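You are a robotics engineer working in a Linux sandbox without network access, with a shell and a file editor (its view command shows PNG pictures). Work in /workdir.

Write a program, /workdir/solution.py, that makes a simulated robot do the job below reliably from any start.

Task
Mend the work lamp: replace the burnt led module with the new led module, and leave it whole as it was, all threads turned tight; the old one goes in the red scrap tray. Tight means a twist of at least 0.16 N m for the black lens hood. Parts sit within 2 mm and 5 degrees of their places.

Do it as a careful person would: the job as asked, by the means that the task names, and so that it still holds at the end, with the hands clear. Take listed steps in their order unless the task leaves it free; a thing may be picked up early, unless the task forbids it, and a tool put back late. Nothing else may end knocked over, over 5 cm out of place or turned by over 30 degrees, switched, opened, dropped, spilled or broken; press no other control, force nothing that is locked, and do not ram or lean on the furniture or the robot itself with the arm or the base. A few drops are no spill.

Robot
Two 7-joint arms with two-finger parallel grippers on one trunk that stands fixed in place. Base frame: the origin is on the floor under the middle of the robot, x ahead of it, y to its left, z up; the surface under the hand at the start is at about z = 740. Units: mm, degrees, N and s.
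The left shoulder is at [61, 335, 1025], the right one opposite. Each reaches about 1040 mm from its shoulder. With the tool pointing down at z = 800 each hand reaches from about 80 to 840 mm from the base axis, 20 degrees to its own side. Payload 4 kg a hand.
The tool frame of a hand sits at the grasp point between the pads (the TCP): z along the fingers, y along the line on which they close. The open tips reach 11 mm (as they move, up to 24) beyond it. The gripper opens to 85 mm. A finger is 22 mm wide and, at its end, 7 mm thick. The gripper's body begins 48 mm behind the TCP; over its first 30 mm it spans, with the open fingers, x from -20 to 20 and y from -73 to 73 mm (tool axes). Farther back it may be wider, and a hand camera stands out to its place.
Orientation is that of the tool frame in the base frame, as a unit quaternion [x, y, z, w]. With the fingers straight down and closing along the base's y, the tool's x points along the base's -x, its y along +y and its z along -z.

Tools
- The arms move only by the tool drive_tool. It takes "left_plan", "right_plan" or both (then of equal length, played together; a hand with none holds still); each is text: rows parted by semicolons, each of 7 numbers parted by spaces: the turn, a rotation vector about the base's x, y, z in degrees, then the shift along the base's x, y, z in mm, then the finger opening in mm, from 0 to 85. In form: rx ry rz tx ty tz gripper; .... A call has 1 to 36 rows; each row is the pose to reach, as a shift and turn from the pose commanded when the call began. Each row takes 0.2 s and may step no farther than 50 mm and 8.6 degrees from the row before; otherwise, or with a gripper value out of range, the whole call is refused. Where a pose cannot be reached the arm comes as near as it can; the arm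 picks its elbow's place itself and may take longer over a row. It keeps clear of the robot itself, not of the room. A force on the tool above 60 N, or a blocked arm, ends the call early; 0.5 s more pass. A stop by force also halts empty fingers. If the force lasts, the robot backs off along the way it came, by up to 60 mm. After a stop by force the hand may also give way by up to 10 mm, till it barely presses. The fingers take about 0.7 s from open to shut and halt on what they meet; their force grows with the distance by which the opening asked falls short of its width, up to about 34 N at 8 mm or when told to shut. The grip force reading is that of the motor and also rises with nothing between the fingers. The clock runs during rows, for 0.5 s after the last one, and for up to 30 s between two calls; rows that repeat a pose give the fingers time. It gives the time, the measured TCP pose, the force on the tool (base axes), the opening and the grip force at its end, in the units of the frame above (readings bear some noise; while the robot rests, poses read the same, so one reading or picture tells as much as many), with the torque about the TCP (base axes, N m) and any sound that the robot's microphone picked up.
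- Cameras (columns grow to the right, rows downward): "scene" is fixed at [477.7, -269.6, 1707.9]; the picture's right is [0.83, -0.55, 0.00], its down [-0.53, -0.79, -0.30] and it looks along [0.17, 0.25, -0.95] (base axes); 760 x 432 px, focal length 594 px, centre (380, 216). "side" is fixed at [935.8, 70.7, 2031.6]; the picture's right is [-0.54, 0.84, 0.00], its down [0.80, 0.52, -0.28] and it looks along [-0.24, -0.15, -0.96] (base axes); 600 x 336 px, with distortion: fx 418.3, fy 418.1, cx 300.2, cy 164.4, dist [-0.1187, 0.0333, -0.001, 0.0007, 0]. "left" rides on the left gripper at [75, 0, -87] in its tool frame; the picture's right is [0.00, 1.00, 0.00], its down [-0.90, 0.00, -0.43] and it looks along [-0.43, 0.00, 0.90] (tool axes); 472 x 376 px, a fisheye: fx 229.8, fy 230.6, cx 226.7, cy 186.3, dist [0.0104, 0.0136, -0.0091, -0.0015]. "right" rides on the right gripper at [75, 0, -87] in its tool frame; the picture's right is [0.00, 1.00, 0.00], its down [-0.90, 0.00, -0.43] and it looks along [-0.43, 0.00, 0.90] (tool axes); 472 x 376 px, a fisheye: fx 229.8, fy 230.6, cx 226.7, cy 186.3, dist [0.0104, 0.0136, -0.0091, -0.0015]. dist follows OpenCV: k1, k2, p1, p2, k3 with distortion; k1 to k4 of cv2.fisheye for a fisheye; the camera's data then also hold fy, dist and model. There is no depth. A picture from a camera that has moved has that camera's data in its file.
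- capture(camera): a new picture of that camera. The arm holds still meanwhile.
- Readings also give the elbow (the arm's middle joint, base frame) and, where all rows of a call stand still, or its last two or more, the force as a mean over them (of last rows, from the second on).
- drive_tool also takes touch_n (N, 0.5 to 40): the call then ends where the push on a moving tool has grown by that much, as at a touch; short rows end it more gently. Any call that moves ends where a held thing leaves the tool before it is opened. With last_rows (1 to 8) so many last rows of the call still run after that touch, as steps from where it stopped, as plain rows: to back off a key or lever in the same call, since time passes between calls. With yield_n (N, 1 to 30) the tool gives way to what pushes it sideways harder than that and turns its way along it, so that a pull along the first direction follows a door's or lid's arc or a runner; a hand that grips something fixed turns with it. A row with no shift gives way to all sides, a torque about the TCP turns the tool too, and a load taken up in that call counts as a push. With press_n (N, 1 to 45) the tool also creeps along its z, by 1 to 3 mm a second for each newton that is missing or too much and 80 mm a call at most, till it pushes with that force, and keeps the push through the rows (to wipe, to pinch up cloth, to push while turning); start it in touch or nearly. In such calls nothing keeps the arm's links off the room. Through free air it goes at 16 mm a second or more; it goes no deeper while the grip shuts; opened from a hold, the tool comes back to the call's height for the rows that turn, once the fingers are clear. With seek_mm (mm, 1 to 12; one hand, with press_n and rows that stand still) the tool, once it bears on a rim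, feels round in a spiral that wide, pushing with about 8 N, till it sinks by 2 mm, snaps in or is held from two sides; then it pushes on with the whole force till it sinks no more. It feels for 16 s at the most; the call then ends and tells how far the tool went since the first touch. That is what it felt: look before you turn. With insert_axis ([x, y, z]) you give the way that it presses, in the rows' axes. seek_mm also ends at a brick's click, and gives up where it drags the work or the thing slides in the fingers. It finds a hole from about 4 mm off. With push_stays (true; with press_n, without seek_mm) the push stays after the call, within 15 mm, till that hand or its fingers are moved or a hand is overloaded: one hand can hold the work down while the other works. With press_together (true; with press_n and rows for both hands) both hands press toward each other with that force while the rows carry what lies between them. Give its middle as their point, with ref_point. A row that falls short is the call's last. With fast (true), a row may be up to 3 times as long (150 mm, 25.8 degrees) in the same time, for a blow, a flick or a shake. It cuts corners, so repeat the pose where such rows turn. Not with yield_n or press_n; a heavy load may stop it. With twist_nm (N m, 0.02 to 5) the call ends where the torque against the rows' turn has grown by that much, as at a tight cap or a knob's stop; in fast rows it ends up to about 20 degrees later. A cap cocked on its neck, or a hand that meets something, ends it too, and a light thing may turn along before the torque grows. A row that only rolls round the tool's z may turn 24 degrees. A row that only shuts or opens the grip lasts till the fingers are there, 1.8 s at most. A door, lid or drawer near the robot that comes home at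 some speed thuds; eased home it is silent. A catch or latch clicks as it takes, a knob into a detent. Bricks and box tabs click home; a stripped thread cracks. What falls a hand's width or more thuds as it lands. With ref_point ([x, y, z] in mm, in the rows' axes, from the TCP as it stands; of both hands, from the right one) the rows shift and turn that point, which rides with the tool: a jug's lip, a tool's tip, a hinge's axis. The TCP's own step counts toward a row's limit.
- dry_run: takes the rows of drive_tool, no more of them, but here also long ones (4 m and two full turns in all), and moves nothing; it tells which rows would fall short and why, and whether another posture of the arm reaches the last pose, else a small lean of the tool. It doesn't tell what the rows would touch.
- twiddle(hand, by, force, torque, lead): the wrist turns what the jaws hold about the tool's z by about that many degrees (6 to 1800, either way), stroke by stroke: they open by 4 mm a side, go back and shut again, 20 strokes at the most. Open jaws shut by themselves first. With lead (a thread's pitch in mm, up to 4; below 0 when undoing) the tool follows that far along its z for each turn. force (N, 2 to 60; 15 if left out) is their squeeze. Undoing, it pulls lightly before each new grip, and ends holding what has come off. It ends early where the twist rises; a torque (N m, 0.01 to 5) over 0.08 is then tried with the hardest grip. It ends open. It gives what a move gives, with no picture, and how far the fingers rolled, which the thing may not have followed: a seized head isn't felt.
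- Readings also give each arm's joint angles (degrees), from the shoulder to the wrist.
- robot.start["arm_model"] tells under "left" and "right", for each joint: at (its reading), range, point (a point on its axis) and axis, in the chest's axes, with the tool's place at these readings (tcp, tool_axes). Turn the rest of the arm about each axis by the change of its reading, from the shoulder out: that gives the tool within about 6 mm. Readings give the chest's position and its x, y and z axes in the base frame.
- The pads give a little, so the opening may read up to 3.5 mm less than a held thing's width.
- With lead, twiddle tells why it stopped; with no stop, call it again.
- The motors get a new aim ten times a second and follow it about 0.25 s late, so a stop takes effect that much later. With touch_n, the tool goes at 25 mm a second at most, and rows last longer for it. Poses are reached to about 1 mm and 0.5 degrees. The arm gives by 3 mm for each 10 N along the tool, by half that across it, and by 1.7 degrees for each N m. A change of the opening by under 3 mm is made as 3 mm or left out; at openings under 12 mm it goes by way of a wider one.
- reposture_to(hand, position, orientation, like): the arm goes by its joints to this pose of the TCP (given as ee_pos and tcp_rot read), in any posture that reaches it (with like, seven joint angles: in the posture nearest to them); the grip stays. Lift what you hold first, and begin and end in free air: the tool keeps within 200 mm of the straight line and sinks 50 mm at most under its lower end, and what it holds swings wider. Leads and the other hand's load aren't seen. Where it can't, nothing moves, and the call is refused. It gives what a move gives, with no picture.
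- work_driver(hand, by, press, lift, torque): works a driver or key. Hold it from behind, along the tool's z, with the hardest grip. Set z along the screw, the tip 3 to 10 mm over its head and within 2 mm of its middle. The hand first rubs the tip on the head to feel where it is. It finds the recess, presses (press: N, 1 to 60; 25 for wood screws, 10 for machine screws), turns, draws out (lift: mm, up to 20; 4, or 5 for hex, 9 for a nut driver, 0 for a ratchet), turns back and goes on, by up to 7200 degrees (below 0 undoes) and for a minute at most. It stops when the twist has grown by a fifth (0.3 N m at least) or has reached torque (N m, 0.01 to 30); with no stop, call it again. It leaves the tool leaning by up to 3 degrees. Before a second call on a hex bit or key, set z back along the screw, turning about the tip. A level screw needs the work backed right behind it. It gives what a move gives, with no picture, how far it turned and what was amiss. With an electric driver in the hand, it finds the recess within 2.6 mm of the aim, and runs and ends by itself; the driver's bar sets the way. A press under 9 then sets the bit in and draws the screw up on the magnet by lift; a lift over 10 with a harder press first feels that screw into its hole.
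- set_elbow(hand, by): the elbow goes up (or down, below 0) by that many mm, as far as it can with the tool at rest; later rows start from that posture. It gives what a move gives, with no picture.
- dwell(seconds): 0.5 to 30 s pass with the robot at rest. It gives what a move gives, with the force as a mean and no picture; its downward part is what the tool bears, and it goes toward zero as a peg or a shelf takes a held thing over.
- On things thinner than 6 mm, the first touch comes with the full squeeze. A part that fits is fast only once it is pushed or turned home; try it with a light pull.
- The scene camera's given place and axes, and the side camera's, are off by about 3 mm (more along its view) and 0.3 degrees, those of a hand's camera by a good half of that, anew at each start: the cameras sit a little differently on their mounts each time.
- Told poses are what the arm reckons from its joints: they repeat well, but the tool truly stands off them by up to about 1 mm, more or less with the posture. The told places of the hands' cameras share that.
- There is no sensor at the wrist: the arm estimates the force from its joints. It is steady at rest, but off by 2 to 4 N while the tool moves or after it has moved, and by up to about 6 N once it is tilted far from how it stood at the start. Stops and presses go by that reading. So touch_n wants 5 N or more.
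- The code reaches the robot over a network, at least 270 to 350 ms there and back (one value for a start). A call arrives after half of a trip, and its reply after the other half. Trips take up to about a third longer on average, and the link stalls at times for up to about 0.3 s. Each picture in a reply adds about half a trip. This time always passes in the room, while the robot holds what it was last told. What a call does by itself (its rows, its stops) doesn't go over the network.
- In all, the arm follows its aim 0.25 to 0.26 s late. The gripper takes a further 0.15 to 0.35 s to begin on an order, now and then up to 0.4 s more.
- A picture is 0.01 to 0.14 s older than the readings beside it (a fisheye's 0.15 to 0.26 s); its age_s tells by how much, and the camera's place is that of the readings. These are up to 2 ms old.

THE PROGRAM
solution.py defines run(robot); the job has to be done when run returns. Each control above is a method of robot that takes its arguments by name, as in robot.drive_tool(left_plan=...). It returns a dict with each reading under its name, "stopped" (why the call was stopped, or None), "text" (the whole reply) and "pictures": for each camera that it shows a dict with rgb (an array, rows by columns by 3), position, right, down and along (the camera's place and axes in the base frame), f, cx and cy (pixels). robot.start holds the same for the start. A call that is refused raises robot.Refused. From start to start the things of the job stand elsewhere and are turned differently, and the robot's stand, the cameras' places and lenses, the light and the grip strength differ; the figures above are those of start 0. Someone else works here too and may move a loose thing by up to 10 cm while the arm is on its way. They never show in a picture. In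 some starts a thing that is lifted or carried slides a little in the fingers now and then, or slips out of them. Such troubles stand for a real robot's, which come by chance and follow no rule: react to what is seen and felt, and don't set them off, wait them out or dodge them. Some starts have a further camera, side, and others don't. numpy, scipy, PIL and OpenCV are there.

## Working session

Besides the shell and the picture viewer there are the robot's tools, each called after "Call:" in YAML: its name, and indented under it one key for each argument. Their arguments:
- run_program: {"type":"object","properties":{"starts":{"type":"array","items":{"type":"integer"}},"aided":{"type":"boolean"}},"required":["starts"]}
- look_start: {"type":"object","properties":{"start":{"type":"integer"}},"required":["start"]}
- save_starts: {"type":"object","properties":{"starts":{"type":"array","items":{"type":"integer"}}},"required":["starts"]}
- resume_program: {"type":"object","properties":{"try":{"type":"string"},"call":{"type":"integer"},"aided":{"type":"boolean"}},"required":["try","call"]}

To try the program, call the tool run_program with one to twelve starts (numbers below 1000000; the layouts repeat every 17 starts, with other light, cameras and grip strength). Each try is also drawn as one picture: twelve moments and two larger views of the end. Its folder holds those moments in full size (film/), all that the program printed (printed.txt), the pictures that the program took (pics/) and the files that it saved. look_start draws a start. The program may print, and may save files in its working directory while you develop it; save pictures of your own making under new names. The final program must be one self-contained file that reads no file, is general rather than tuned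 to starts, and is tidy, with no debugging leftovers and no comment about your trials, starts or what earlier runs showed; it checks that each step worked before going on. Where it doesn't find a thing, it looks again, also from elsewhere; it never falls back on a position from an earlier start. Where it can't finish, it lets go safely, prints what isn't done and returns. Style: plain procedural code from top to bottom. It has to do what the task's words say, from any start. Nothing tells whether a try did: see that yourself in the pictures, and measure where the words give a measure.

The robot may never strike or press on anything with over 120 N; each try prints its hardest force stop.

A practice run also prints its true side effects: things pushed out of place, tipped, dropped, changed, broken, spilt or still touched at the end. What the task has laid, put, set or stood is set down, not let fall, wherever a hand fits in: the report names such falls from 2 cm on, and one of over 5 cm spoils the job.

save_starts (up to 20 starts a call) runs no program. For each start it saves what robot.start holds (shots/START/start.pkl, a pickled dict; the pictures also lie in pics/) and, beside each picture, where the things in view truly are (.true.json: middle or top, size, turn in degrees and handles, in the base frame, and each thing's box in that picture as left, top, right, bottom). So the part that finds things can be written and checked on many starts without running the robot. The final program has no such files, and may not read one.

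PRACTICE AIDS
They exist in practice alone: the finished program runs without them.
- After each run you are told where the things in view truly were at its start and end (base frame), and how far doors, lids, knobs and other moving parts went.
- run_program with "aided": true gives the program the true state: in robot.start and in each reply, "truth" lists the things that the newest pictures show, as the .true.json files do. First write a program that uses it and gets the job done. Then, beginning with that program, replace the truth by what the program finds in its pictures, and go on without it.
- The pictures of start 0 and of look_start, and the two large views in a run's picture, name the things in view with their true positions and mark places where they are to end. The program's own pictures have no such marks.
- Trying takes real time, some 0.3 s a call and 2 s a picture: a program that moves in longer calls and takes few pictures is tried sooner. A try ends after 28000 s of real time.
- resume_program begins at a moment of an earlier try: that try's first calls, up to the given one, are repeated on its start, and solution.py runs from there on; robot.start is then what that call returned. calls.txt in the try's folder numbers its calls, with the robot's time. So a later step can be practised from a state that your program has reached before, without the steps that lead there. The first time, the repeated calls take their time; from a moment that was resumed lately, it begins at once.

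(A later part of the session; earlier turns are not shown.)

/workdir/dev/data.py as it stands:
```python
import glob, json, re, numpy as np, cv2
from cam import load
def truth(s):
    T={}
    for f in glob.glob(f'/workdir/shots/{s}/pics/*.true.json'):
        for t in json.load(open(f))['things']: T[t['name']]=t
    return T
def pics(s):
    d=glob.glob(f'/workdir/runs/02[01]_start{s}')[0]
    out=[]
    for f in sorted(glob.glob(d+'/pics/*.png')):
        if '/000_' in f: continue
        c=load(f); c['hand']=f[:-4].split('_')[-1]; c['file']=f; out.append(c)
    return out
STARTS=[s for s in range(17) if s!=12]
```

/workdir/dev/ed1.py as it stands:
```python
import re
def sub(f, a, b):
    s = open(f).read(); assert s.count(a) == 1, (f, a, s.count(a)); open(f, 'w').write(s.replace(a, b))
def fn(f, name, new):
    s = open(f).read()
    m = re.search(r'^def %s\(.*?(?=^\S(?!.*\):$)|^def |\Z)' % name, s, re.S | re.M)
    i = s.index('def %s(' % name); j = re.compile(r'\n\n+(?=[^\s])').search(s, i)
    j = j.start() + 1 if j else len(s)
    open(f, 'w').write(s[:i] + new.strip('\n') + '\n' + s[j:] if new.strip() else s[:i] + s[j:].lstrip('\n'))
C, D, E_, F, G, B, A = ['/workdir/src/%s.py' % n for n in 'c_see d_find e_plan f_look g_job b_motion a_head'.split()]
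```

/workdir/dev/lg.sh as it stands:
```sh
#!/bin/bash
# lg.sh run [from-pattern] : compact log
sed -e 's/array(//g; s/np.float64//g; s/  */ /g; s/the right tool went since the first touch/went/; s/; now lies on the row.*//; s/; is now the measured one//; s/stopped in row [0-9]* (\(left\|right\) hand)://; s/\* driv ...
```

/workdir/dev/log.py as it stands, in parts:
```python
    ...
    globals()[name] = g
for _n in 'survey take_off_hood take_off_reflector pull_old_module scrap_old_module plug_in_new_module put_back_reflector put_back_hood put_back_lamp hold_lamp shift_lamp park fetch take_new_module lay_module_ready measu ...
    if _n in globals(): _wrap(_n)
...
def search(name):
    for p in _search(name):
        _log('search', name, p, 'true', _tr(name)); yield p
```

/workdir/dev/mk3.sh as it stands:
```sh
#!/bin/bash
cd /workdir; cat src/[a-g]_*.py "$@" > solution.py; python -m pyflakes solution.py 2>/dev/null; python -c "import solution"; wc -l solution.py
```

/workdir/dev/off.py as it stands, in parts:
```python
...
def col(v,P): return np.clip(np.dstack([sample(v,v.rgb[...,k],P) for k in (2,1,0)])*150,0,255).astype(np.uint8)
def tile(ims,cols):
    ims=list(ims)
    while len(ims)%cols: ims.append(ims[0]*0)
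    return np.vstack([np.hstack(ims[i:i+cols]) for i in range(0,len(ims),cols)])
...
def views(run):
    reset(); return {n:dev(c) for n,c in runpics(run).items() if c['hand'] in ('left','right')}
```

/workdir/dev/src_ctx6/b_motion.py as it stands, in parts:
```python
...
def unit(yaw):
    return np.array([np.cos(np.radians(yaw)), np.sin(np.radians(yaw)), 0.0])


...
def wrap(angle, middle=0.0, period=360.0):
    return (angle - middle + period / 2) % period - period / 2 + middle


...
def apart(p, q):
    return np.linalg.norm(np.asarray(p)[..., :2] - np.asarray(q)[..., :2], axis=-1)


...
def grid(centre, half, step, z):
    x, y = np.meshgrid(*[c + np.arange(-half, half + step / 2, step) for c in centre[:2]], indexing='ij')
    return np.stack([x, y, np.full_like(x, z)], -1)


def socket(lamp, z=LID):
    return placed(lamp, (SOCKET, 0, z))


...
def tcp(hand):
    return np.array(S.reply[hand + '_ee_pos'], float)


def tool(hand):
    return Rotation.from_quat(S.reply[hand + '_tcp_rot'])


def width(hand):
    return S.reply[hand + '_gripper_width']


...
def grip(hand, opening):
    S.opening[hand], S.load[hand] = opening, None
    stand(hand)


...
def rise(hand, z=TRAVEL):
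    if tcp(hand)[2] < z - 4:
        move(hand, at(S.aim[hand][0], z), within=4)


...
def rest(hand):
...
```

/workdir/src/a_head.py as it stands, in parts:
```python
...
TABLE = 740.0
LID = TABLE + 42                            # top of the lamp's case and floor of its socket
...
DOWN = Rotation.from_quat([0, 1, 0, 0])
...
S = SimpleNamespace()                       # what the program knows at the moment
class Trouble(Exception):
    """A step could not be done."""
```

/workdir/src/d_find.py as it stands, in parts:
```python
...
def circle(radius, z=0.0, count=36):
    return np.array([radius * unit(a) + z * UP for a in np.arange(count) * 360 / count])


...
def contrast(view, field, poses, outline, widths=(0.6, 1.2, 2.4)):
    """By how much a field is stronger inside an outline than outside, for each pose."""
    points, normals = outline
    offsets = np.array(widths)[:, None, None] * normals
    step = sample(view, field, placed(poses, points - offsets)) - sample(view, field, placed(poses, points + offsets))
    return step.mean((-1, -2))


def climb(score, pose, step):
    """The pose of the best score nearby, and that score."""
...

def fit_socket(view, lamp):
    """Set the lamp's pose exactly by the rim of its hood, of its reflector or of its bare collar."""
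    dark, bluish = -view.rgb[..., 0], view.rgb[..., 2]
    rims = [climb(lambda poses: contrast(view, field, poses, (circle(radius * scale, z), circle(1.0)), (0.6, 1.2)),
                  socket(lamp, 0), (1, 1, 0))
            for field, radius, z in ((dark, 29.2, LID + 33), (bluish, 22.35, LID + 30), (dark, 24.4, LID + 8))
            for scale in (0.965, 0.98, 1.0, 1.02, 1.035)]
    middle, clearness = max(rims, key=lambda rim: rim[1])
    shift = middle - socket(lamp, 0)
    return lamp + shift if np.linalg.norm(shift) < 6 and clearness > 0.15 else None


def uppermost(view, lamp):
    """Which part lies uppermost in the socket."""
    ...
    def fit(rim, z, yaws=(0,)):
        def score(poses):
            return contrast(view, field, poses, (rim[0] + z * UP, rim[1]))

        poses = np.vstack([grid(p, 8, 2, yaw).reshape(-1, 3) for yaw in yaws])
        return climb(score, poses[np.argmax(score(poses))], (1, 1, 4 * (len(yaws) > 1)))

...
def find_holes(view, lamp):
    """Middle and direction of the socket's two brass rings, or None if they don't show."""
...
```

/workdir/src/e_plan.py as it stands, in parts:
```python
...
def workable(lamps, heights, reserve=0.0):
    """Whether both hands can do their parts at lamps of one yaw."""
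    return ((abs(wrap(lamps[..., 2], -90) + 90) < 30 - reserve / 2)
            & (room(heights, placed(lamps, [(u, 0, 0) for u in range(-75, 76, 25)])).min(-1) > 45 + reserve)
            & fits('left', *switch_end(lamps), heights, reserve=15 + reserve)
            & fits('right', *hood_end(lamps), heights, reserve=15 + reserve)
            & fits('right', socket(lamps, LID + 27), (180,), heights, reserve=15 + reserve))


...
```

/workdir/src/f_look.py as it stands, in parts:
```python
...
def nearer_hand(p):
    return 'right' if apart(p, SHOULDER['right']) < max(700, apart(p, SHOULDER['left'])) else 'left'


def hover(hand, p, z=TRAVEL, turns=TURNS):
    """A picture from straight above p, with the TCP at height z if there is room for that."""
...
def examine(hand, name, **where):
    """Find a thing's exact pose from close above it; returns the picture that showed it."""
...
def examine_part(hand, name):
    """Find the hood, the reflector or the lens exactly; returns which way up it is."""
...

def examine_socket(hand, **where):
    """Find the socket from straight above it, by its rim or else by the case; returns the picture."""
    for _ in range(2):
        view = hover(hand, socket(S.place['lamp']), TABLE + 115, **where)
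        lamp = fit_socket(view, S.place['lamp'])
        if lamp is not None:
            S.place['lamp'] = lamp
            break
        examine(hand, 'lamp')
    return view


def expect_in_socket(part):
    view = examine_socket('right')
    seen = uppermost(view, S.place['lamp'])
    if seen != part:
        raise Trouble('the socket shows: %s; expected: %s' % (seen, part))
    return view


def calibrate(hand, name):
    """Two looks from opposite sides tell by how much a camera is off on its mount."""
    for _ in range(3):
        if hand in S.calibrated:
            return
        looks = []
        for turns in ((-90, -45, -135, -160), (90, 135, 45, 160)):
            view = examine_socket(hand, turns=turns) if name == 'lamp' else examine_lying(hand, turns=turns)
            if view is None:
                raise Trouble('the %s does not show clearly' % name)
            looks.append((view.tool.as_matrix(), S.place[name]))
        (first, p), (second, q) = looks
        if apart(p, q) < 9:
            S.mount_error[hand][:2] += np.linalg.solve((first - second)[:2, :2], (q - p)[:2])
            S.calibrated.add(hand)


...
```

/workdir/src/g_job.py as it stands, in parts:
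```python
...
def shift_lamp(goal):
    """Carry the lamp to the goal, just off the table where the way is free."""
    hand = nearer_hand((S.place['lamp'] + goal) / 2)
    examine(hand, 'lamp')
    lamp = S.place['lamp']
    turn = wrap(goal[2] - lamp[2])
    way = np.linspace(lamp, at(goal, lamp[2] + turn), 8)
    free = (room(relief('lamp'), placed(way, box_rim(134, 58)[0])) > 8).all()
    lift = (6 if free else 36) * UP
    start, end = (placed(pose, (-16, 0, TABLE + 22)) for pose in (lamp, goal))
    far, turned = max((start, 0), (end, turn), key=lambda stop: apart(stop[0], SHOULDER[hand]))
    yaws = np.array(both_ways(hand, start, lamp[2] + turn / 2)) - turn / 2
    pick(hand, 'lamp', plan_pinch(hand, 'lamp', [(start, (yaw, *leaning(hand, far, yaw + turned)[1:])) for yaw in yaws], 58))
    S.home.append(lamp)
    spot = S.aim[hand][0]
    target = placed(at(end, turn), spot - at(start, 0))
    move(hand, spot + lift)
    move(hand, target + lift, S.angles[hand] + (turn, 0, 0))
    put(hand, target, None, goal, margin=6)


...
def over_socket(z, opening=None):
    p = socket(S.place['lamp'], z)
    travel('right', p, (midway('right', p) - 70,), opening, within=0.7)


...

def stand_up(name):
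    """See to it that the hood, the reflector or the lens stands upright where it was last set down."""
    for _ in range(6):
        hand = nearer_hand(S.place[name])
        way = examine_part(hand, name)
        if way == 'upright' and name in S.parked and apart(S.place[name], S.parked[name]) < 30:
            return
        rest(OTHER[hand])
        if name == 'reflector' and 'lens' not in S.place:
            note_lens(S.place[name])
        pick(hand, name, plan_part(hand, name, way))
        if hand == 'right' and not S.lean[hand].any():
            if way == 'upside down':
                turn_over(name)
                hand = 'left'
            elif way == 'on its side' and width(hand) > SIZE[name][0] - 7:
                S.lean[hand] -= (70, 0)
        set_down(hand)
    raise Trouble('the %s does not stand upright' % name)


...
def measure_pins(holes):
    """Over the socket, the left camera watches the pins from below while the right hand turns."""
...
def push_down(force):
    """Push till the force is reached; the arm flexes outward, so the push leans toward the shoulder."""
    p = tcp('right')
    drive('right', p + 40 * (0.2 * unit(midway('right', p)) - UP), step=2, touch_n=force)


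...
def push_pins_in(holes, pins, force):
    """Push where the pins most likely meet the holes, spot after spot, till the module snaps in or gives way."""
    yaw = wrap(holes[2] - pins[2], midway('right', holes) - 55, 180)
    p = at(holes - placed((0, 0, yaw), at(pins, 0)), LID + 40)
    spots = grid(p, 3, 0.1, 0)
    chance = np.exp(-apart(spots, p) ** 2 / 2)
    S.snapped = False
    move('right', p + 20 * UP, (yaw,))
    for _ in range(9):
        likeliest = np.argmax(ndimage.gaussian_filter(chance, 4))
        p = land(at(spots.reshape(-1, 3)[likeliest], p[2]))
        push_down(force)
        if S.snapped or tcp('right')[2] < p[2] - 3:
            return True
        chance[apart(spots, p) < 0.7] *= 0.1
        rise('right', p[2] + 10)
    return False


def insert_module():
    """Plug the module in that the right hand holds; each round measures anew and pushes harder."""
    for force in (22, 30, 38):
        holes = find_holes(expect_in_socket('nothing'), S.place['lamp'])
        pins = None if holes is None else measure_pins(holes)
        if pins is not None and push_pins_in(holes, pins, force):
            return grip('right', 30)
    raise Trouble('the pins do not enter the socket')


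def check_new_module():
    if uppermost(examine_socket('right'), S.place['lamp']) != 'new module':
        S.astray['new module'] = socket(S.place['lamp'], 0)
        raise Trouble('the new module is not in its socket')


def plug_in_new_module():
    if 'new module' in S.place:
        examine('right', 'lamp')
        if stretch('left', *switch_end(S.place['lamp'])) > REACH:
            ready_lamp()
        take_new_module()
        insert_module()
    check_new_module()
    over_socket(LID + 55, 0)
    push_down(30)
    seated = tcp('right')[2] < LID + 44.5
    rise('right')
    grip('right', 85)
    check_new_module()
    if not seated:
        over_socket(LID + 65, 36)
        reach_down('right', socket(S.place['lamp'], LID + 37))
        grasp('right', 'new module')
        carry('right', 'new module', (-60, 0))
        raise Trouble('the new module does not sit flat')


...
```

```bash
cd /workdir; dev/lg.sh 051_start49 | grep -e examine_socket -e calibrate -e 'grasp.*lamp' -e shift_lamp -e 'examine right lamp' | head -34 | cut -c1-150; echo; dev/lg.sh 051_start49 | grep -e find_holes -e fit_pins -e "touch_n.: [23][0-9]" -e '!!' -e push_pins| cut -c1-150 | tail -n +14 | head -60
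```

```text
 29.4 #13 examine right lamp -> ([ 526.3, -24.8, -102.4]), 'true', ([529, -22, 765], -102, 0))
 41.8 #21 examine right lamp -> ([ 526.3, -24.8, -102.1]), 'true', ([529, -22, 765], -102, 0))
 54.3 #29 examine right lamp -> ([ 526.1, -24.9, -102.2]), 'true', ([529, -22, 765], -102, 0))
 54.3 #29 examine_socket right -> ([518.9, -58.1, 0. ]), 'true', [521.9, -55.3, 0. ]))
 60.3 #33 examine_socket right -> ([522.6, -58.2, 0. ]), 'true', [521.9, -55.3, 0. ]))
 60.3 #33 calibrate right lamp -> [ 1. -1.5 0. ]
 60.3 #33 shift_lamp [ 517.7 -85. -102.2]
 66.5 #37 examine right lamp -> ([ 526.2, -22.9, -102.5]), 'true', ([529, -22, 765], -102, 0))
 79.7 #43 grasp right lamp 58 -> ([532. , -8.1, 779.7]), 58, 43.8)
 94.3 #52 examine right lamp -> ([ 517.3, -83.2, -102.2]), 'true', ([518, -84, 765], -102, 0))
 94.3 #52 calibrate right lamp -> [ 1. -1.5 0. ]
 99.1 #56 examine_socket right -> ([ 509.4, -115.2, 0. ]), 'true', [ 510.9, -117.3, 0. ]))
 121.1 #67 grasp left lamp -> ([527.9, -34.7, 764.6]), 58, 43.8)
 126.2 #70 examine right lamp -> ([ 515.7, -83.9, -102.3]), 'true', ([519, -84, 765], -102, 0))
 129.9 #74 examine_socket right -> ([ 509.9, -114.7, 0. ]), 'true', [ 511.9, -117.3, 0. ]))
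 273.8 #96 examine_socket right -> ([ 512.2, -114.9, 0. ]), 'true', [ 514.5, -117.4, 0. ]))
 306.1 #115 examine_socket right -> ([ 512.1, -114.4, 0. ]), 'true', [ 514.5, -116.4, 0. ]))
 321.0 #121 grasp right lamp -> ([ 510.8, -128.1, 767.9]), 58.4, 43)
 381.4 #154 examine right lamp -> ([ 516.6, -83.9, -102.8]), 'true', ([519, -84, 765], -102, 0))
 431.5 #180 calibrate left new module -> [-0.5 -0.2 0. ]
 497.0 #213 examine_socket right -> ([ 510.1, -114.6, 0. ]), 'true', [ 511.9, -117.3, 0. ]))
 645.0 #312 examine_socket right -> ([ 510.1, -114.7, 0. ]), 'true', [ 511.9, -117.3, 0. ]))
 717.9 #350 examine_socket right -> ([ 510.5, -114.6, 0. ]), 'true', [ 511.9, -117.3, 0. ]))
 728.9 #355 examine right lamp -> ([ 516.5, -84.4, -102.7]), 'true', ([519, -84, 765], -102, 0))
 734.0 #360 examine_socket right -> ([ 510.4, -115. , 0. ]), 'true', [ 511.9, -117.3, 0. ]))
 759.7 #374 examine right lamp -> ([ 516.5, -83.8, -102.5]), 'true', ([519, -84, 765], -102, 0))
 764.6 #378 calibrate left new module -> [-0.5 -0.2 0. ]
 836.3 #408 examine_socket right -> ([ 510.3, -114.8, 0. ]), 'true', [ 511.9, -117.3, 0. ]))
 987.4 #510 examine_socket right -> ([ 510.6, -114.6, 0. ]), 'true', [ 511.9, -117.3, 0. ]))
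1074.9 #560 examine_socket right -> ([ 510.3, -114.6, 0. ]), 'true', [ 511.9, -117.3, 0. ]))
1085.7 #565 examine right lamp -> ([ 516.3, -84. , -102.6]), 'true', ([519, -84, 765], -102, 0))
1089.5 #569 examine_socket right -> ([ 510.4, -114.6, 0. ]), 'true', [ 511.9, -117.3, 0. ]))
1115.5 #583 examine right lamp -> ([ 516.7, -83.6, -102.4]), 'true', ([519, -84, 765], -102, 0))
1163.2 #613 calibrate left new module -> [-0.5 -0.2 0. ]

 645.0 #312 find_holes . [ 517.7 -81.5 -102.8] -> ([ 510.1, -114.7, -102.8]), [ 510.1, -114.7, 782. ]))
 696.7 #337 fit_pins . 6 -> (4, [-1.2, 0.2, 1. ]), 'true', (0), 1)
 696.7 #337 push_pins_in [ 510.1 -114.7 -102.8] [-1.2 0.2 1. ] 30
 709.6 #345 {'touch_n': 30} right [ 511.3 -113.5 813.1] F [-1, 0.5, 3.4] w 20.0 [" TOUCH
 717.9 #350 !! TROUBLE the new module is not in its socket
 808.0 #396 fit_pins . 2 -> (1, [ 0.9, 4.5, 97. ]), 'true', (9), 0)
 836.3 #408 find_holes . [ 517.6 -81.6 -102.5] -> ([ 510.3, -114.7, -102.5]), [ 510.3, -114.8, 782. ]))
 885.6 #433 fit_pins . 6 -> (4, [-0.9, 0.2, 2.9]), 'true', (2), 0)
 885.6 #433 push_pins_in [ 510.3 -114.7 -102.5] [-0.9 0.2 2.9] 22
 897.5 #441 {'touch_n': 22} right [ 510.5 -113.9 820.6] F [-1.1, 0, 2.3] w 20.0 [" TOUCH
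 907.8 #449 {'touch_n': 22} right [ 510.7 -114.1 820.7] F [-1.2, 0.7, 1.8] w 20.0 [" TOUCH
 917.8 #457 {'touch_n': 22} right [ 509.3 -114. 820.3] F [-2.7, 1.4, 0.7] w 20.0 [" TOUCH
 928.0 #465 {'touch_n': 22} right [ 509.8 -112.7 820.5] F [-1.7, 0.2, 1.5] w 20.0 [" TOUCH
 938.3 #473 {'touch_n': 22} right [ 511. -114.7 820.3] F [-1, 1, 1] w 20.0 [" TOUCH
 948.4 #481 {'touch_n': 22} right [ 510.5 -114.8 820.1] F [-2.9, 3.1, 3.4] w 20.0 [" TOUCH
 958.7 #489 {'touch_n': 22} right [ 511. -112.6 820.2] F [-1.9, -0.4, 3.4] w 20.0 [" TOUCH
 969.0 #497 {'touch_n': 22} right [ 512.2 -114.8 820.1] F [-3.5, 0.8, 3.6] w 20.0 [" TOUCH
 979.3 #505 {'touch_n': 22} right [ 509.7 -113.7 819.8] F [1, -0.2, 1.9] w 20.0 [" TOUCH
 987.4 #510 find_holes . [ 517.9 -81.4 -102.5] -> ([ 510.6, -114.7, -102.5]), [ 510.6, -114.6, 782. ]))
1041.8 #538 fit_pins . 6 -> (4, [-1.4, 0.5, 3.2]), 'true', (2), 1)
1041.8 #538 push_pins_in [ 510.6 -114.7 -102.5] [-1.4 0.5 3.2] 30
1054.1 #546 {'touch_n': 30} right [ 511.5 -114.2 818.8] F [-2.4, 1.3, 0.5] w 20.0 [" TOUCH
1065.5 #554 {'touch_n': 30} right [ 510.8 -112.9 813.6] F [-1.5, -1.2, 2.3] w 20.0 [" TOUCH
1074.9 #560 !! TROUBLE the new module is not in its socket
1200.6 #630 fit_pins . 2 -> (1, [ 1.8, -23.2, 84. ]), 'true', (-6), 1)
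1234.1 #643 find_holes . [ 517.7 -81.6 -102.4] -> ([ 510.4, -114.8, -102.4]), [ 510.4, -114.8, 782. ]))
1280.1 #662 fit_pins . 6 -> (4, [-1.7, 0.2, 0.3]), 'true', (0), 0)
1280.1 #662 push_pins_in [ 510.4 -114.8 -102.4] [-1.7 0.2 0.3] 22
1291.8 #670 {'touch_n': 22} right [ 511.2 -113.6 820.3] F [-1.2, 1.4, 2.3] w 20.0 [" TOUCH
1301.9 #678 {'touch_n': 22} right [ 510.9 -112.3 820.1] F [-3, -0.6, 3.5] w 20.0 [" TOUCH
1312.0 #686 {'touch_n': 22} right [ 510.3 -113.2 820.1] F [-0.8, -0.1, 3.8] w 20.0 [" TOUCH
1322.3 #694 {'touch_n': 22} right [ 511.8 -112.7 820. ] F [-2.4, -0.9, 1] w 20.0 [" TOUCH
1332.5 #702 {'touch_n': 22} right [ 510.6 -114.5 819.9] F [-2.7, 0.1, 1.2] w 20.0 [" TOUCH
1342.8 #710 {'touch_n': 22} right [ 510.9 -112.6 819.7] F [-2.2, 0.2, -0.1] w 20.0 [" TOUCH
1352.9 #718 {'touch_n': 22} right [ 512.6 -113.9 819.7] F [-2.7, -0.5, 0.1] w 20.0 [" TOUCH
1363.1 #726 {'touch_n': 22} right [ 509.6 -113.9 819.6] F [-1.3, 1.5, 1.7] w 20.0 [" TOUCH
1373.3 #734 {'touch_n': 22} right [ 508.9 -113.1 819.3] F [-2.2, -0.2, 2.7] w 20.0 [" TOUCH
1381.4 #739 find_holes . [ 517.6 -81.7 -102.4] -> ([ 510.2, -114.9, -102.4]), [ 510.3, -114.9, 782. ]))
1432.1 #764 fit_pins . 6 -> (4, [-2.2, 0.2, 2. ]), 'true', (0), 0)
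1432.1 #764 push_pins_in [ 510.2 -114.9 -102.4] [-2.2 0.2 2. ] 30
1444.9 #772 {'touch_n': 30} right [ 511.1 -112.9 813.7] F [-2.2, -0.3, 2.5] w 20.0 [" TOUCH
1453.1 #777 !! TROUBLE the new module is not in its socket
1541.7 #823 fit_pins . 2 -> (1, [ 0.6, 18.2, 148. ]), 'true', (-34), 1)
1573.8 #836 find_holes . [ 517.9 -81.6 -102.4] -> ([ 510.6, -114.7, -102.4]), [ 510.6, -114.8, 782. ]))
1629.7 #866 fit_pins . 6 -> (4, [ 0.3, -0.4, -1.9]), 'true', (-2), 1)
1629.7 #866 push_pins_in [ 510.6 -114.7 -102.4] [ 0.3 -0.4 -1.9] 22
1641.6 #874 {'touch_n': 22} right [ 509.9 -114.8 821.2] F [-2.8, 2.2, 1.5] w 20.0 [" TOUCH
1651.8 #882 {'touch_n': 22} right [ 509.3 -115.5 821.1] F [-2.3, 1.2, 1.4] w 20.0 [" TOUCH
1662.0 #890 {'touch_n': 22} right [ 509.2 -115.6 821.1] F [-1.2, 0.1, 0] w 20.0 [" TOUCH
1672.2 #898 {'touch_n': 22} right [ 509.1 -115.1 820.9] F [-0.7, 0.1, 0.9] w 20.0 [" TOUCH
1682.5 #906 {'touch_n': 22} right [ 509.8 -114.1 820.9] F [-1.3, -0.3, 0.6] w 20.0 [" TOUCH
1692.7 #914 {'touch_n': 22} right [ 511.2 -115.9 820.9] F [-2.4, 0.9, 0.9] w 20.0 [" TOUCH
1702.8 #922 {'touch_n': 22} right [ 511. -115.3 820.8] F [0.7, -0.5, 1.6] w 20.0 [" TOUCH
1713.0 #930 {'touch_n': 22} right [ 509.4 -113.7 820.8] F [-1, 0.9, 1.8] w 20.0 [" TOUCH
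1723.3 #938 {'touch_n': 22} right [ 508.7 -116.2 820.6] F [-2.1, -0.1, 1.7] w 20.0 [" TOUCH
1731.2 #943 find_holes . [ 517.7 -81.3 -102.4] -> ([ 510.4, -114.5, -102.4]), [ 510.4, -114.5, 782. ]))
1784.2 #968 fit_pins . 6 -> (4, [-0.3, -0.1, -1.1]), 'true', (-3), 1)
1784.2 #968 push_pins_in [ 510.4 -114.5 -102.4] [-0.3 -0.1 -1.1] 30
1796.4 #976 {'touch_n': 30} right [ 510.1 -113.9 820.1] F [-1, -0.1, 2] w 20.0 [" TOUCH
1807.0 #984 {'touch_n': 30} right [ 510.7 -113.3 820. ] F [-1.6, 0.1, 1.5] w 20.0 [" TOUCH
```

```bash
cd /workdir; for s in 40 41 44 45 47 51; do echo == $s; dev/lg.sh 051_start$s | grep -e 'calibrate right' | head -1;  dev/lg.sh 051_start$s | grep -B2 -e find_holes | grep examine_socket; dev/lg.sh 051_start$s | grep -e find_holes -e 'fit_pins . 6' -e "touch_n.: [23][0-9]" | cut -c1-150; done; dev/lg.sh 051_start45 | grep -B12 -m1 '!!' | cut -c1-200
```

```text
== 40
 44.4 #22 calibrate right lamp -> [ 1.6 -1. 0. ]
 526.8 #223 examine_socket right -> ([ 562.8, -100.5, 0. ]), 'true', [562.8, -99. , 0. ]))
 526.8 #223 find_holes . [ 571.5 -67.6 -104.8] -> ([ 562.8, -100.4, -104.8]), [ 562.8, -100.5, 782. ]))
 573.0 #244 fit_pins . 6 -> (4, [ 0.9, -0.5, -0.4]), 'true', (0), 2)
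 585.6 #252 {'touch_n': 22} right [ 562.6 -101.2 812.8] F [0.4, 1, 0] w 19.9 ['heard: snap', " TOUCH
 605.7 #263 {'touch_n': 30} right [ 557.3 -103.1 824.9] F [-1.2, -2, 1.8] w 0.0 [" TOUCH
== 41
 39.3 #21 calibrate right lamp -> [-0.2 0.8 0. ]
 554.3 #237 examine_socket right -> ([ 462.5, -100. , 0. ]), 'true', [463. , -99.9, 0. ]))
 554.3 #237 find_holes . [459.4 -66.1 -84.8] -> ([462.5, -99.9, -84.8]), [ 462.5, -100. , 782. ]))
 610.9 #266 fit_pins . 6 -> (4, [ 0.6, -0.4, -0.9]), 'true', (0), 1)
 622.9 #274 {'touch_n': 22} right [462.7 -99.9 821.3] F [-0.4, 0.2, 4.2] w 20.0 [" TOUCH
 634.0 #282 {'touch_n': 22} right [ 461.3 -101.2 813.8] F [-0.2, 1.8, 0.6] w 20.0 ['heard: snap', " TOUCH
 656.3 #295 {'touch_n': 30} right [ 457.9 -102.2 824.3] F [-1.7, -1.8, 1.9] w 0.0 [" TOUCH
== 44
 60.7 #30 calibrate right lamp -> [-3.2 0. 0. ]
 474.1 #194 examine_socket right -> ([561.7, -83.9, 0. ]), 'true', [561.3, -83.7, 0. ]))
 474.1 #194 find_holes . [566.7 -50.2 -98.4] -> ([561.7, -83.8, -98.4]), [561.7, -83.9, 782. ]))
 524.0 #218 fit_pins . 6 -> (4, [-2. , 0.7, 1.5]), 'true', (1), 3)
 537.1 #226 {'touch_n': 22} right [561.2 -82.2 809.6] F [-2.2, 2.2, 1.7] w 20.1 ['heard: snap', " TOUCH
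 557.1 #237 {'touch_n': 30} right [558.3 -85.8 824.7] F [-1.1, 1.6, 0.9] w 0.0 [" TOUCH
== 45
 121.5 #70 calibrate right lamp -> [0.1 0.3 0. ]
 478.2 #201 examine_socket right -> ([618.4, 17.4, 0. ]), 'true', [618.7, 17.4, 0. ]))
 478.2 #201 find_holes . [623.8 51. -99.2] -> ([618.4, 17.4, -99.2]), [618.4, 17.4, 782. ]))
 529.5 #227 fit_pins . 6 -> (4, [ -0.5, -0.4, 173.5]), 'true', (-9), 1)
 542.0 #235 {'touch_n': 22} right [618.5 17.5 821.4] F [0.6, 2.3, 5.4] w 19.6 [" TOUCH
 554.6 #244 {'touch_n': 22} right [617.4 17.8 817.8] F [-1.5, 1.2, 1.8] w 19.6 [" TOUCH
 577.9 #256 {'touch_n': 30} right [615.1 15.4 824.4] F [-0.7, 1.2, 2.2] w 0.0 ['heard: snap', " TOUCH
== 47
 47.1 #26 calibrate right lamp -> [-0.4 0.9 0. ]
 559.6 #245 examine_socket right -> ([ 529.2, -147.9, 0. ]), 'true', [ 528.8, -148. , 0. ]))
 559.6 #245 find_holes . [ 537.5 -114.9 -104.1] -> ([ 529.2, -147.8, -104.1]), [ 529.2, -147.9, 782. ]))
 606.8 #268 fit_pins . 6 -> (4, [ -0.8, -0. , 170.7]), 'true', (-10), 0)
 618.5 #276 {'touch_n': 22} right [ 528.3 -147. 821.8] F [-0.9, 2.9, 0.4] w 19.6 [" TOUCH
 628.8 #284 {'touch_n': 22} right [ 530. -146.9 821.2] F [1, 1, -1.4] w 19.6 [" TOUCH
 639.1 #292 {'touch_n': 22} right [ 529.1 -147.2 821.7] F [0.9, 1.6, 0.6] w 19.6 [" TOUCH
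 650.5 #301 {'touch_n': 22} right [ 528.7 -148.3 818.4] F [2.8, 0, -3.3] w 19.6 [" TOUCH
 662.8 #311 {'touch_n': 22} right [ 529.3 -145.8 820.8] F [1.4, 2.1, -1.1] w 19.6 [" TOUCH
 672.9 #319 {'touch_n': 22} right [ 529. -148.1 821.1] F [1.3, 0.8, 2.1] w 19.6 [" TOUCH
 683.6 #327 {'touch_n': 22} right [ 527.3 -148.4 817.1] F [-0.2, -0.4, 1] w 19.6 [" TOUCH
 704.4 #339 {'touch_n': 30} right [ 526.6 -149.6 824.2] F [1.3, 0.6, 1.6] w 0.0 ['heard: snap', " TOUCH
== 51
 44.6 #23 calibrate right lamp -> [0.5 0.7 0. ]
 466.8 #202 examine_socket right -> ([ 690.8, -147.2, 0. ]), 'true', [ 691.5, -147.3, 0. ]))
 466.8 #202 find_holes . [ 680.3 -114.9 -71.9] -> ([ 690.8, -147.1, -71.9]), [ 690.8, -147.2, 782. ]))
 512.3 #224 fit_pins . 6 -> (4, [ 0.1, 0. , 13.3]), 'true', (14), 0)
 525.5 #232 {'touch_n': 22} right [ 690.7 -147.7 812.4] F [-0.2, 1.4, 0.4] w 19.6 ['heard: snap', " TOUCH
 549.0 #245 {'touch_n': 30} right [ 687.8 -148.7 823.2] F [-0.7, 0.8, 2.8] w 0.0 [" TOUCH
 46.5 #23 calibrate left lamp -> [0.5 1.3 0. ]
 46.5 #23 shift_lamp [621.4 41.9 -97.7]
 52.9 #27 examine left lamp -> ([ 670.7, 90.4, -117.7]), 'true', ([671, 91, 765], -117, 0))
 57.9 #30 confirm left lamp -> ('true', ([671, 91, 765], -117, 0))
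 67.3 #33 grasp left lamp 58 -> ([678.1, 104. , 778.6]), 58, 43.9)
 68.3 #34 held left lamp [ 14.8 -0.2 13.8 -179.3 0. ] at [678. 104. 783.]
 71.7 #36 SLID left lamp [ 5.3 0.4 24.6 177.7 0. ] at [627. 58. 790.]
 71.7 #36 SHORT left [623.6 57.7 784.5] [82.3 0. 0. ] miss 6 skew 1 [10.4, 62.1, -36.6, 62.3, 35.7, 65, 51.7]
 72.8 #37 SHORT left [623.6 57.7 784.5] [82.3 0. 0. ] miss 6 skew 1 [10.7, 62.3, -36.4, 61.8, 35.8, 65.6, 51.7]
 73.8 #38 SHORT left [623.6 57.7 784.5] [82.3 0. 0. ] miss 6 skew 1 [10.6, 62.3, -36.5, 61.9, 35.7, 65.4, 51.9]
 74.9 #39 SHORT left [623.6 57.7 784.5] [82.3 0. 0. ] miss 6 skew 1 [10.7, 62.3, -36.5, 61.7, 35.6, 65.6, 52]
 76.0 #40 SHORT left [623.6 57.7 784.5] [82.3 0. 0. ] miss 6 skew 0 [10.6, 62.5, -36.5, 61.5, 35.5, 65.8, 52.3]
 76.0 #40 !! TROUBLE the left hand does not reach [624. 58. 784.]
```

```bash
cd /workdir/dev; awk '$1>=25 && $1<=34' ../runs/051_start49/joints.txt; cat > t12.py <<'E'
from off import *
V=views('051_start49'); ims=[]
for k in (29,33,56,74):
    v=V[k]; true=np.array([521.9,-55.3,0]) if k<40 else np.array([511.4,-117.3,0])
    dark=-v.rgb[...,0]
    print(k,v.position,(v.tool*DOWN.inv()).as_euler('ZYX',degrees=True), v.picture.get('age_s'))
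    for sc in (0.965,1,1.035):
        p,c=climb(lambda poses: contrast(v,dark,poses,(circle(29.2*sc,LID+33),circle(1.0)),(0.6,1.2)),true,(1,1,0)); print('   ',sc,p-true,round(c,2), v.tool.inv().apply(p-true))
    ims.append(col(v,grid(true,40,0.25,LID+33)))
cv2.imwrite('/tmp/a.png',tile(ims,4))
E
python t12.py
```

```text
26 right [480.   6. 875.] [121.   0.   0.] [  32.   41.  -12.   81.    9.   59. -104.] [ 296. -191. 1345.] w 85.2
27 right [464. -67. 875.] [214.   0.   0.] [ 10.  39. -37.  93.  27.  56. -22.] [ 319. -290. 1354.] w 85.2
28 right [464. -67. 850.] [214.   0.   0.] [ 11.  41. -35.  95.  28.  53. -23.] [ 329. -283. 1345.] w 85.2
30 right [464. -66. 875.] [214.   0.   0.] [ 11.  39. -36.  93.  26.  57. -22.] [ 318. -288. 1354.] w 85.2
31 right [ 558. -122.  875.] [301.   0.   0.] [ -6.  53. -57.  80.  45.  71.  66.] [ 391. -370. 1282.] w 85.2
32 right [ 557. -122.  856.] [301.   0.   0.] [ -5.  54. -56.  81.  46.  69.  65.] [ 396. -369. 1275.] w 85.2
34 right [ 557. -122.  876.] [301.   0.   0.] [ -5.  53. -56.  80.  44.  71.  66.] [ 390. -369. 1284.] w 85.2
29 [526.1 -24.4 937. ] [-146.42   -0.05    0.11] 0.201
    0.965 [-1.66  0.22  0.  ] 0.48 [-1.26 -1.1  -0.  ]
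    1 [-0.75  0.19  0.  ] 0.3 [-0.52 -0.57 -0.  ]
    1.035 [ 0.28 -0.84  0.  ] 0.2 [-0.23  0.86  0.  ]
33 [518.6 -57.5 942.5] [-58.81  -0.04  -0.05] 0.196
    0.965 [ 0.62 -2.91  0.  ] 0.53 [-2.81 -0.97  0.  ]
    1 [ 1.28 -3.56  0.  ] 0.31 [-3.71 -0.75  0.  ]
    1.035 [ 2.94 -3.66  0.  ] 0.2 [-4.65  0.62  0.  ]
56 [ 510.1 -115.2  941.8] [-153.67   -0.2     0.06] 0.191
    0.965 [-2.19  0.25  0.  ] 0.51 [-1.85 -1.19  0.01]
    1 [-2.25 -0.59  0.  ] 0.31 [-2.28 -0.47  0.01]
    1.035 [-1.97 -2.03  0.  ] 0.23 [-2.67  0.95  0.01]
74 [ 507.8 -115.2  942.1] [-153.55    0.      0.02] 0.187
    0.965 [-1.69  0.81  0.  ] 0.5 [-1.15 -1.48 -0.  ]
    1 [-1.88  0.19  0.  ] 0.33 [-1.6 -1.  -0. ]
    1.035 [-2.16 -1.38  0.  ] 0.24 [-2.54  0.27  0.  ]
```

View /tmp/a.png

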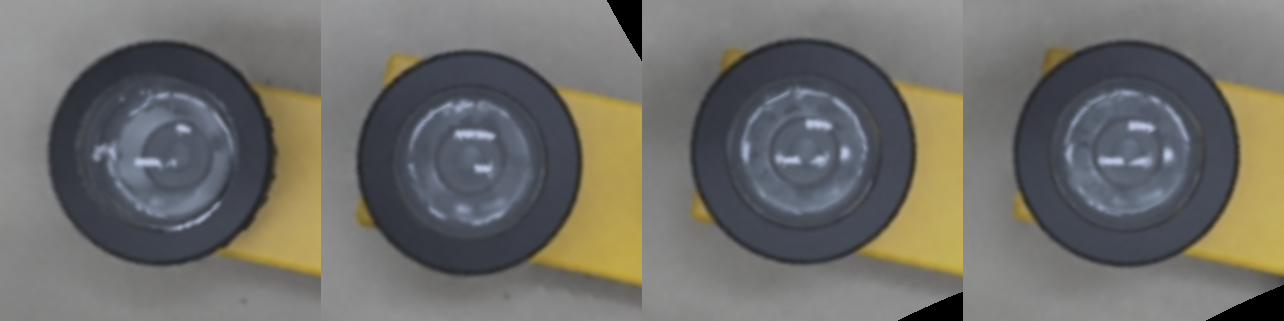

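```bash
cd /workdir/dev; cat > ed2.py <<'E'
from ed1 import *
fn(D, 'fit_rim', '') if 'def fit_rim' in open(D).read() else None
fn(D, 'fit_socket', '''
def fit_rim(view, field, p, radius, z):
    """Middle of a round rim near p, inside which the field is stronger, and how clear it is."""
    poses = grid(p, 8, 1, 0).reshape(-1, 3)
    start = poses[np.argmax(contrast(view, field, poses, (circle(radius, z), circle(1.0)), (1.2, 2.4)))]
    return max((climb(lambda poses: contrast(view, field, poses, (circle(radius * scale, z), circle(1.0)), (0.6, 1.2)),
                      start, (0.5, 0.5, 0)) for scale in np.arange(0.95, 1.06, 0.0167)), key=lambda fit: fit[1])


def fit_socket(view, lamp):
    """Set the lamp's pose exactly by the rim of its hood, of its reflector or of its bare collar."""
    dark, bluish = -view.rgb[..., 0], view.rgb[..., 2]
    middle, clearness = max((fit_rim(view, field, socket(lamp), radius, LID + height) for field, radius, height
                             in ((dark, 29.2, 33), (bluish, 22.35, 30), (dark, 24.4, 8))), key=lambda rim: rim[1])
    return lamp + middle - socket(lamp, 0) if clearness > 0.25 else None
''')
fn(F, 'examine_socket', '''
def examine_socket(hand, **where):
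    """Find the socket from straight above it, by its rim or else by the case; returns the picture."""
    for _ in range(3):
        view = hover(hand, socket(S.place['lamp']), TABLE + 115, **where)
        lamp = fit_socket(view, S.place['lamp'])
        if lamp is None:
            examine(hand, 'lamp')
            continue
        S.place['lamp'] = lamp
        if apart(socket(lamp), view.position) < 8:
            break
    return view
''')
sub(F, """            if view is None:
                raise Trouble('the %s does not show clearly' % name)
            looks.append""", """            if view is None or name == 'lamp' and fit_socket(view, S.place[name]) is None:
                raise Trouble('the %s does not show clearly' % name)
            looks.append""")
sub(F, "        if apart(p, q) < 9:", "        if apart(p, q) < 11:")
sub(E_, "    return ((abs(wrap(lamps[..., 2], -90) + 90) < 30 - reserve / 2)\n",
        "    return ((abs(wrap(lamps[..., 2], -90) + 90) < 30 - reserve / 2) & (lamps[..., 1] > -230)\n")
sub(G, "    S.home.append(lamp)\n", "    S.home.append(lamp)\n    S.parked.clear()\n")
sub(G, """    for _ in range(6):
        hand = nearer_hand(S.place[name])
        way = examine_part(hand, name)
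        if way == 'upright' and name in S.parked and apart(S.place[name], S.parked[name]) < 30:
            return
""", """    for _ in range(6):
        if not is_parked(name):
            rest('left')
        hand = nearer_hand(S.place[name])
        way = examine_part(hand, name)
        if way == 'upright' and is_parked(name):
            return
""")
sub(G, "def stand_up(name):", """def is_parked(name):
    return name in S.parked and apart(S.place[name], S.parked[name]) < 30


def stand_up(name):""")
sub(G, "tcp('right')[2] < p[2] - 3:", "tcp('right')[2] < p[2] - 2:")
fn(G, 'insert_module', '''
def insert_module():
    """Plug the module in that the right hand holds; each round measures anew and pushes harder."""
    for force in (22, 30, 38):
        calibrate('right', 'lamp')
        holes = find_holes(expect_in_socket('nothing'), S.place['lamp'])
        pins = None if holes is None else measure_pins(holes)
        entered = pins is not None and push_pins_in(holes, pins, force)
        if not S.snapped:
            S.calibrated.discard('right')
        if entered:
            # Opened any wider, the fingers would catch inside the collar.
            return grip('right', width('right') + 4)
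    raise Trouble('the pins do not enter the socket')
''')
sub(G, """    over_socket(LID + 55, 0)
    push_down(30)
    seated = tcp('right')[2] < LID + 44.5
    rise('right')
""", """    for force in (30, 40):
        over_socket(LID + 55, 0)
        push_down(force)
        seated = tcp('right')[2] < LID + 44.5
        if seated:
            break
    rise('right')
""")
E
python ed2.py; cd ..; dev/mk3.sh dev/log.py; cd dev; cat > t13.py <<'E'
from off import *
import re,time
rng=np.random.default_rng(0)
for run in sorted(glob.glob('../runs/05[01]_*')):
    run=run.split('/')[-1]; V=views(run); res={}; t=time.time(); n=0
    for l in open(f'../runs/{run}/log.txt'):
        m=re.search(r'#(\d+)\s+uppermost \. \[(.*?)\] -> (.*)',l)
        if not(m and int(m[1]) in V) or len(res.get(m[3],[]))>=2: continue
        v=V[int(m[1])]; lamp=np.array(m[2].split(),float); f0=fit_socket(v,lamp)
        if f0 is None: print(run,m[1],'NONE'); continue
        worst=0
        for k in range(3):
            f=fit_socket(v,lamp+8*unit(rng.uniform(0,360))); worst=max(worst,99 if f is None else apart(f,f0)); n+=1
        far=[fit_socket(v,lamp+d*unit(rng.uniform(0,360))) for d in (15,25,40,70)]
        res.setdefault(m[3],[]).append((round(float(worst),1),''.join('-' if f is None else '+' if apart(f,f0)<1 else 'X' for f in far),uppermost(v,f0)==m[3]))
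    print(run,res,round((time.time()-t)/max(n,1),2))
E
python t13.py
```

```text
1630 solution.py
050_start12 {'hood': [(0.0, '+---', True)], 'reflector': [(0.0, '----', True), (0.0, '----', True)], 'old module': [(0.0, '+---', True)]} 0.29
050_start14 {'hood': [(0.0, '+---', True)], 'reflector': [(0.0, '----', True), (0.0, '----', True)], 'old module': [(0.0, '++--', True), (0.0, '+---', True)]} 0.3
050_start16 {'hood': [(0.0, '+---', True)], 'reflector': [(0.0, '----', True), (0.0, '----', True)], 'old module': [(0.0, '++--', True)], 'nothing': [(0.0, '+---', True), (0.0, '++--', True)], 'loose module': [(0.0, '+---', False), (0.0, '+---', False)], 'new module': [(0.0, '+---', True), (0.0, '+---', True)]} 0.29
050_start3 {'hood': [(0.0, '+---', True)], 'reflector': [(0.0, '+---', True)], 'old module': [(0.0, '++--', True)], 'nothing': [(0.0, '+---', True)]} 0.31
050_start32 {'hood': [(0.0, '+---', True)], 'reflector': [(0.0, '----', True), (0.0, '----', True)], 'old module': [(0.0, '+---', True)], 'nothing': [(0.0, '++--', True), (0.0, '+X--', True)], 'loose module': [(0.0, '+---', False), (0.0, '++--', False)], 'new module': [(0.0, '+---', True), (0.0, '+---', True)]} 0.31
050_start9 {'hood': [(0.0, '+---', True)], 'reflector': [(0.0, '----', True)], 'old module': [(0.0, '+---', True)]} 0.28
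051_start38 {'hood': [(0.0, '+---', True)], 'reflector': [(0.0, '----', True)], 'old module': [(0.0, '+---', True)], 'nothing': [(0.0, '++--', True)], 'new module': [(0.0, '+---', True), (0.0, '+---', True)]} 0.28
051_start40 {'hood': [(0.0, '+---', True)], 'reflector': [(0.0, 'X---', True), (0.0, 'X---', True)], 'old module': [(0.0, '+---', True)], 'nothing': [(0.0, '+---', True)], 'new module': [(0.0, '+---', True), (0.0, '+---', True)]} 0.29
051_start41 {'hood': [(0.0, '+---', True)], 'reflector': [(0.0, '----', True), (0.0, '----', True)], 'old module': [(0.0, '+---', True)], 'nothing': [(0.0, '+---', True), (0.0, '+---', True)], 'new module': [(0.0, '+---', True), (0.0, '+---', True)]} 0.28
051_start44 {'hood': [(0.0, '+---', True)], 'reflector': [(0.0, '----', True), (0.0, '----', True)], 'old module': [(0.0, '----', True)], 'nothing': [(0.0, '+---', True)], 'new module': [(0.0, '+---', True), (0.0, '+---', True)]} 0.29
051_start45 {'hood': [(0.0, '+---', True)], 'reflector': [(0.0, 'X---', True), (0.0, '+---', True)], 'old module': [(0.0, '+---', True)], 'nothing': [(0.0, '+---', True)], 'new module': [(0.0, '+---', True), (0.0, '+---', True)]} 0.28
051_start47 {'hood': [(0.0, '+---', True)], 'reflector': [(0.0, '----', True), (0.0, '----', True)], 'old module': [(0.0, '+---', True)], 'nothing': [(0.0, '+---', True)], 'new module': [(0.0, '+---', True), (0.0, '+---', True)]} 0.29
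051_start49 {'hood': [(0.0, '+---', True)], 'reflector': [(0.0, '+---', True)], 'old module': [(0.0, '+---', True)], 'nothing': [(0.0, '+---', True), (0.0, '+---', True)], 'loose module': [(0.0, '+---', True), (0.0, '+---', True)]} 0.3
051_start51 {'hood': [(0.0, '+---', True)], 'reflector': [(0.0, '+---', True), (0.0, '+---', True)], 'old module': [(0.0, '++--', True)], 'nothing': [(0.0, '+---', True)], 'new module': [(0.0, '+---', True), (0.0, '+---', True)]} 0.3
```

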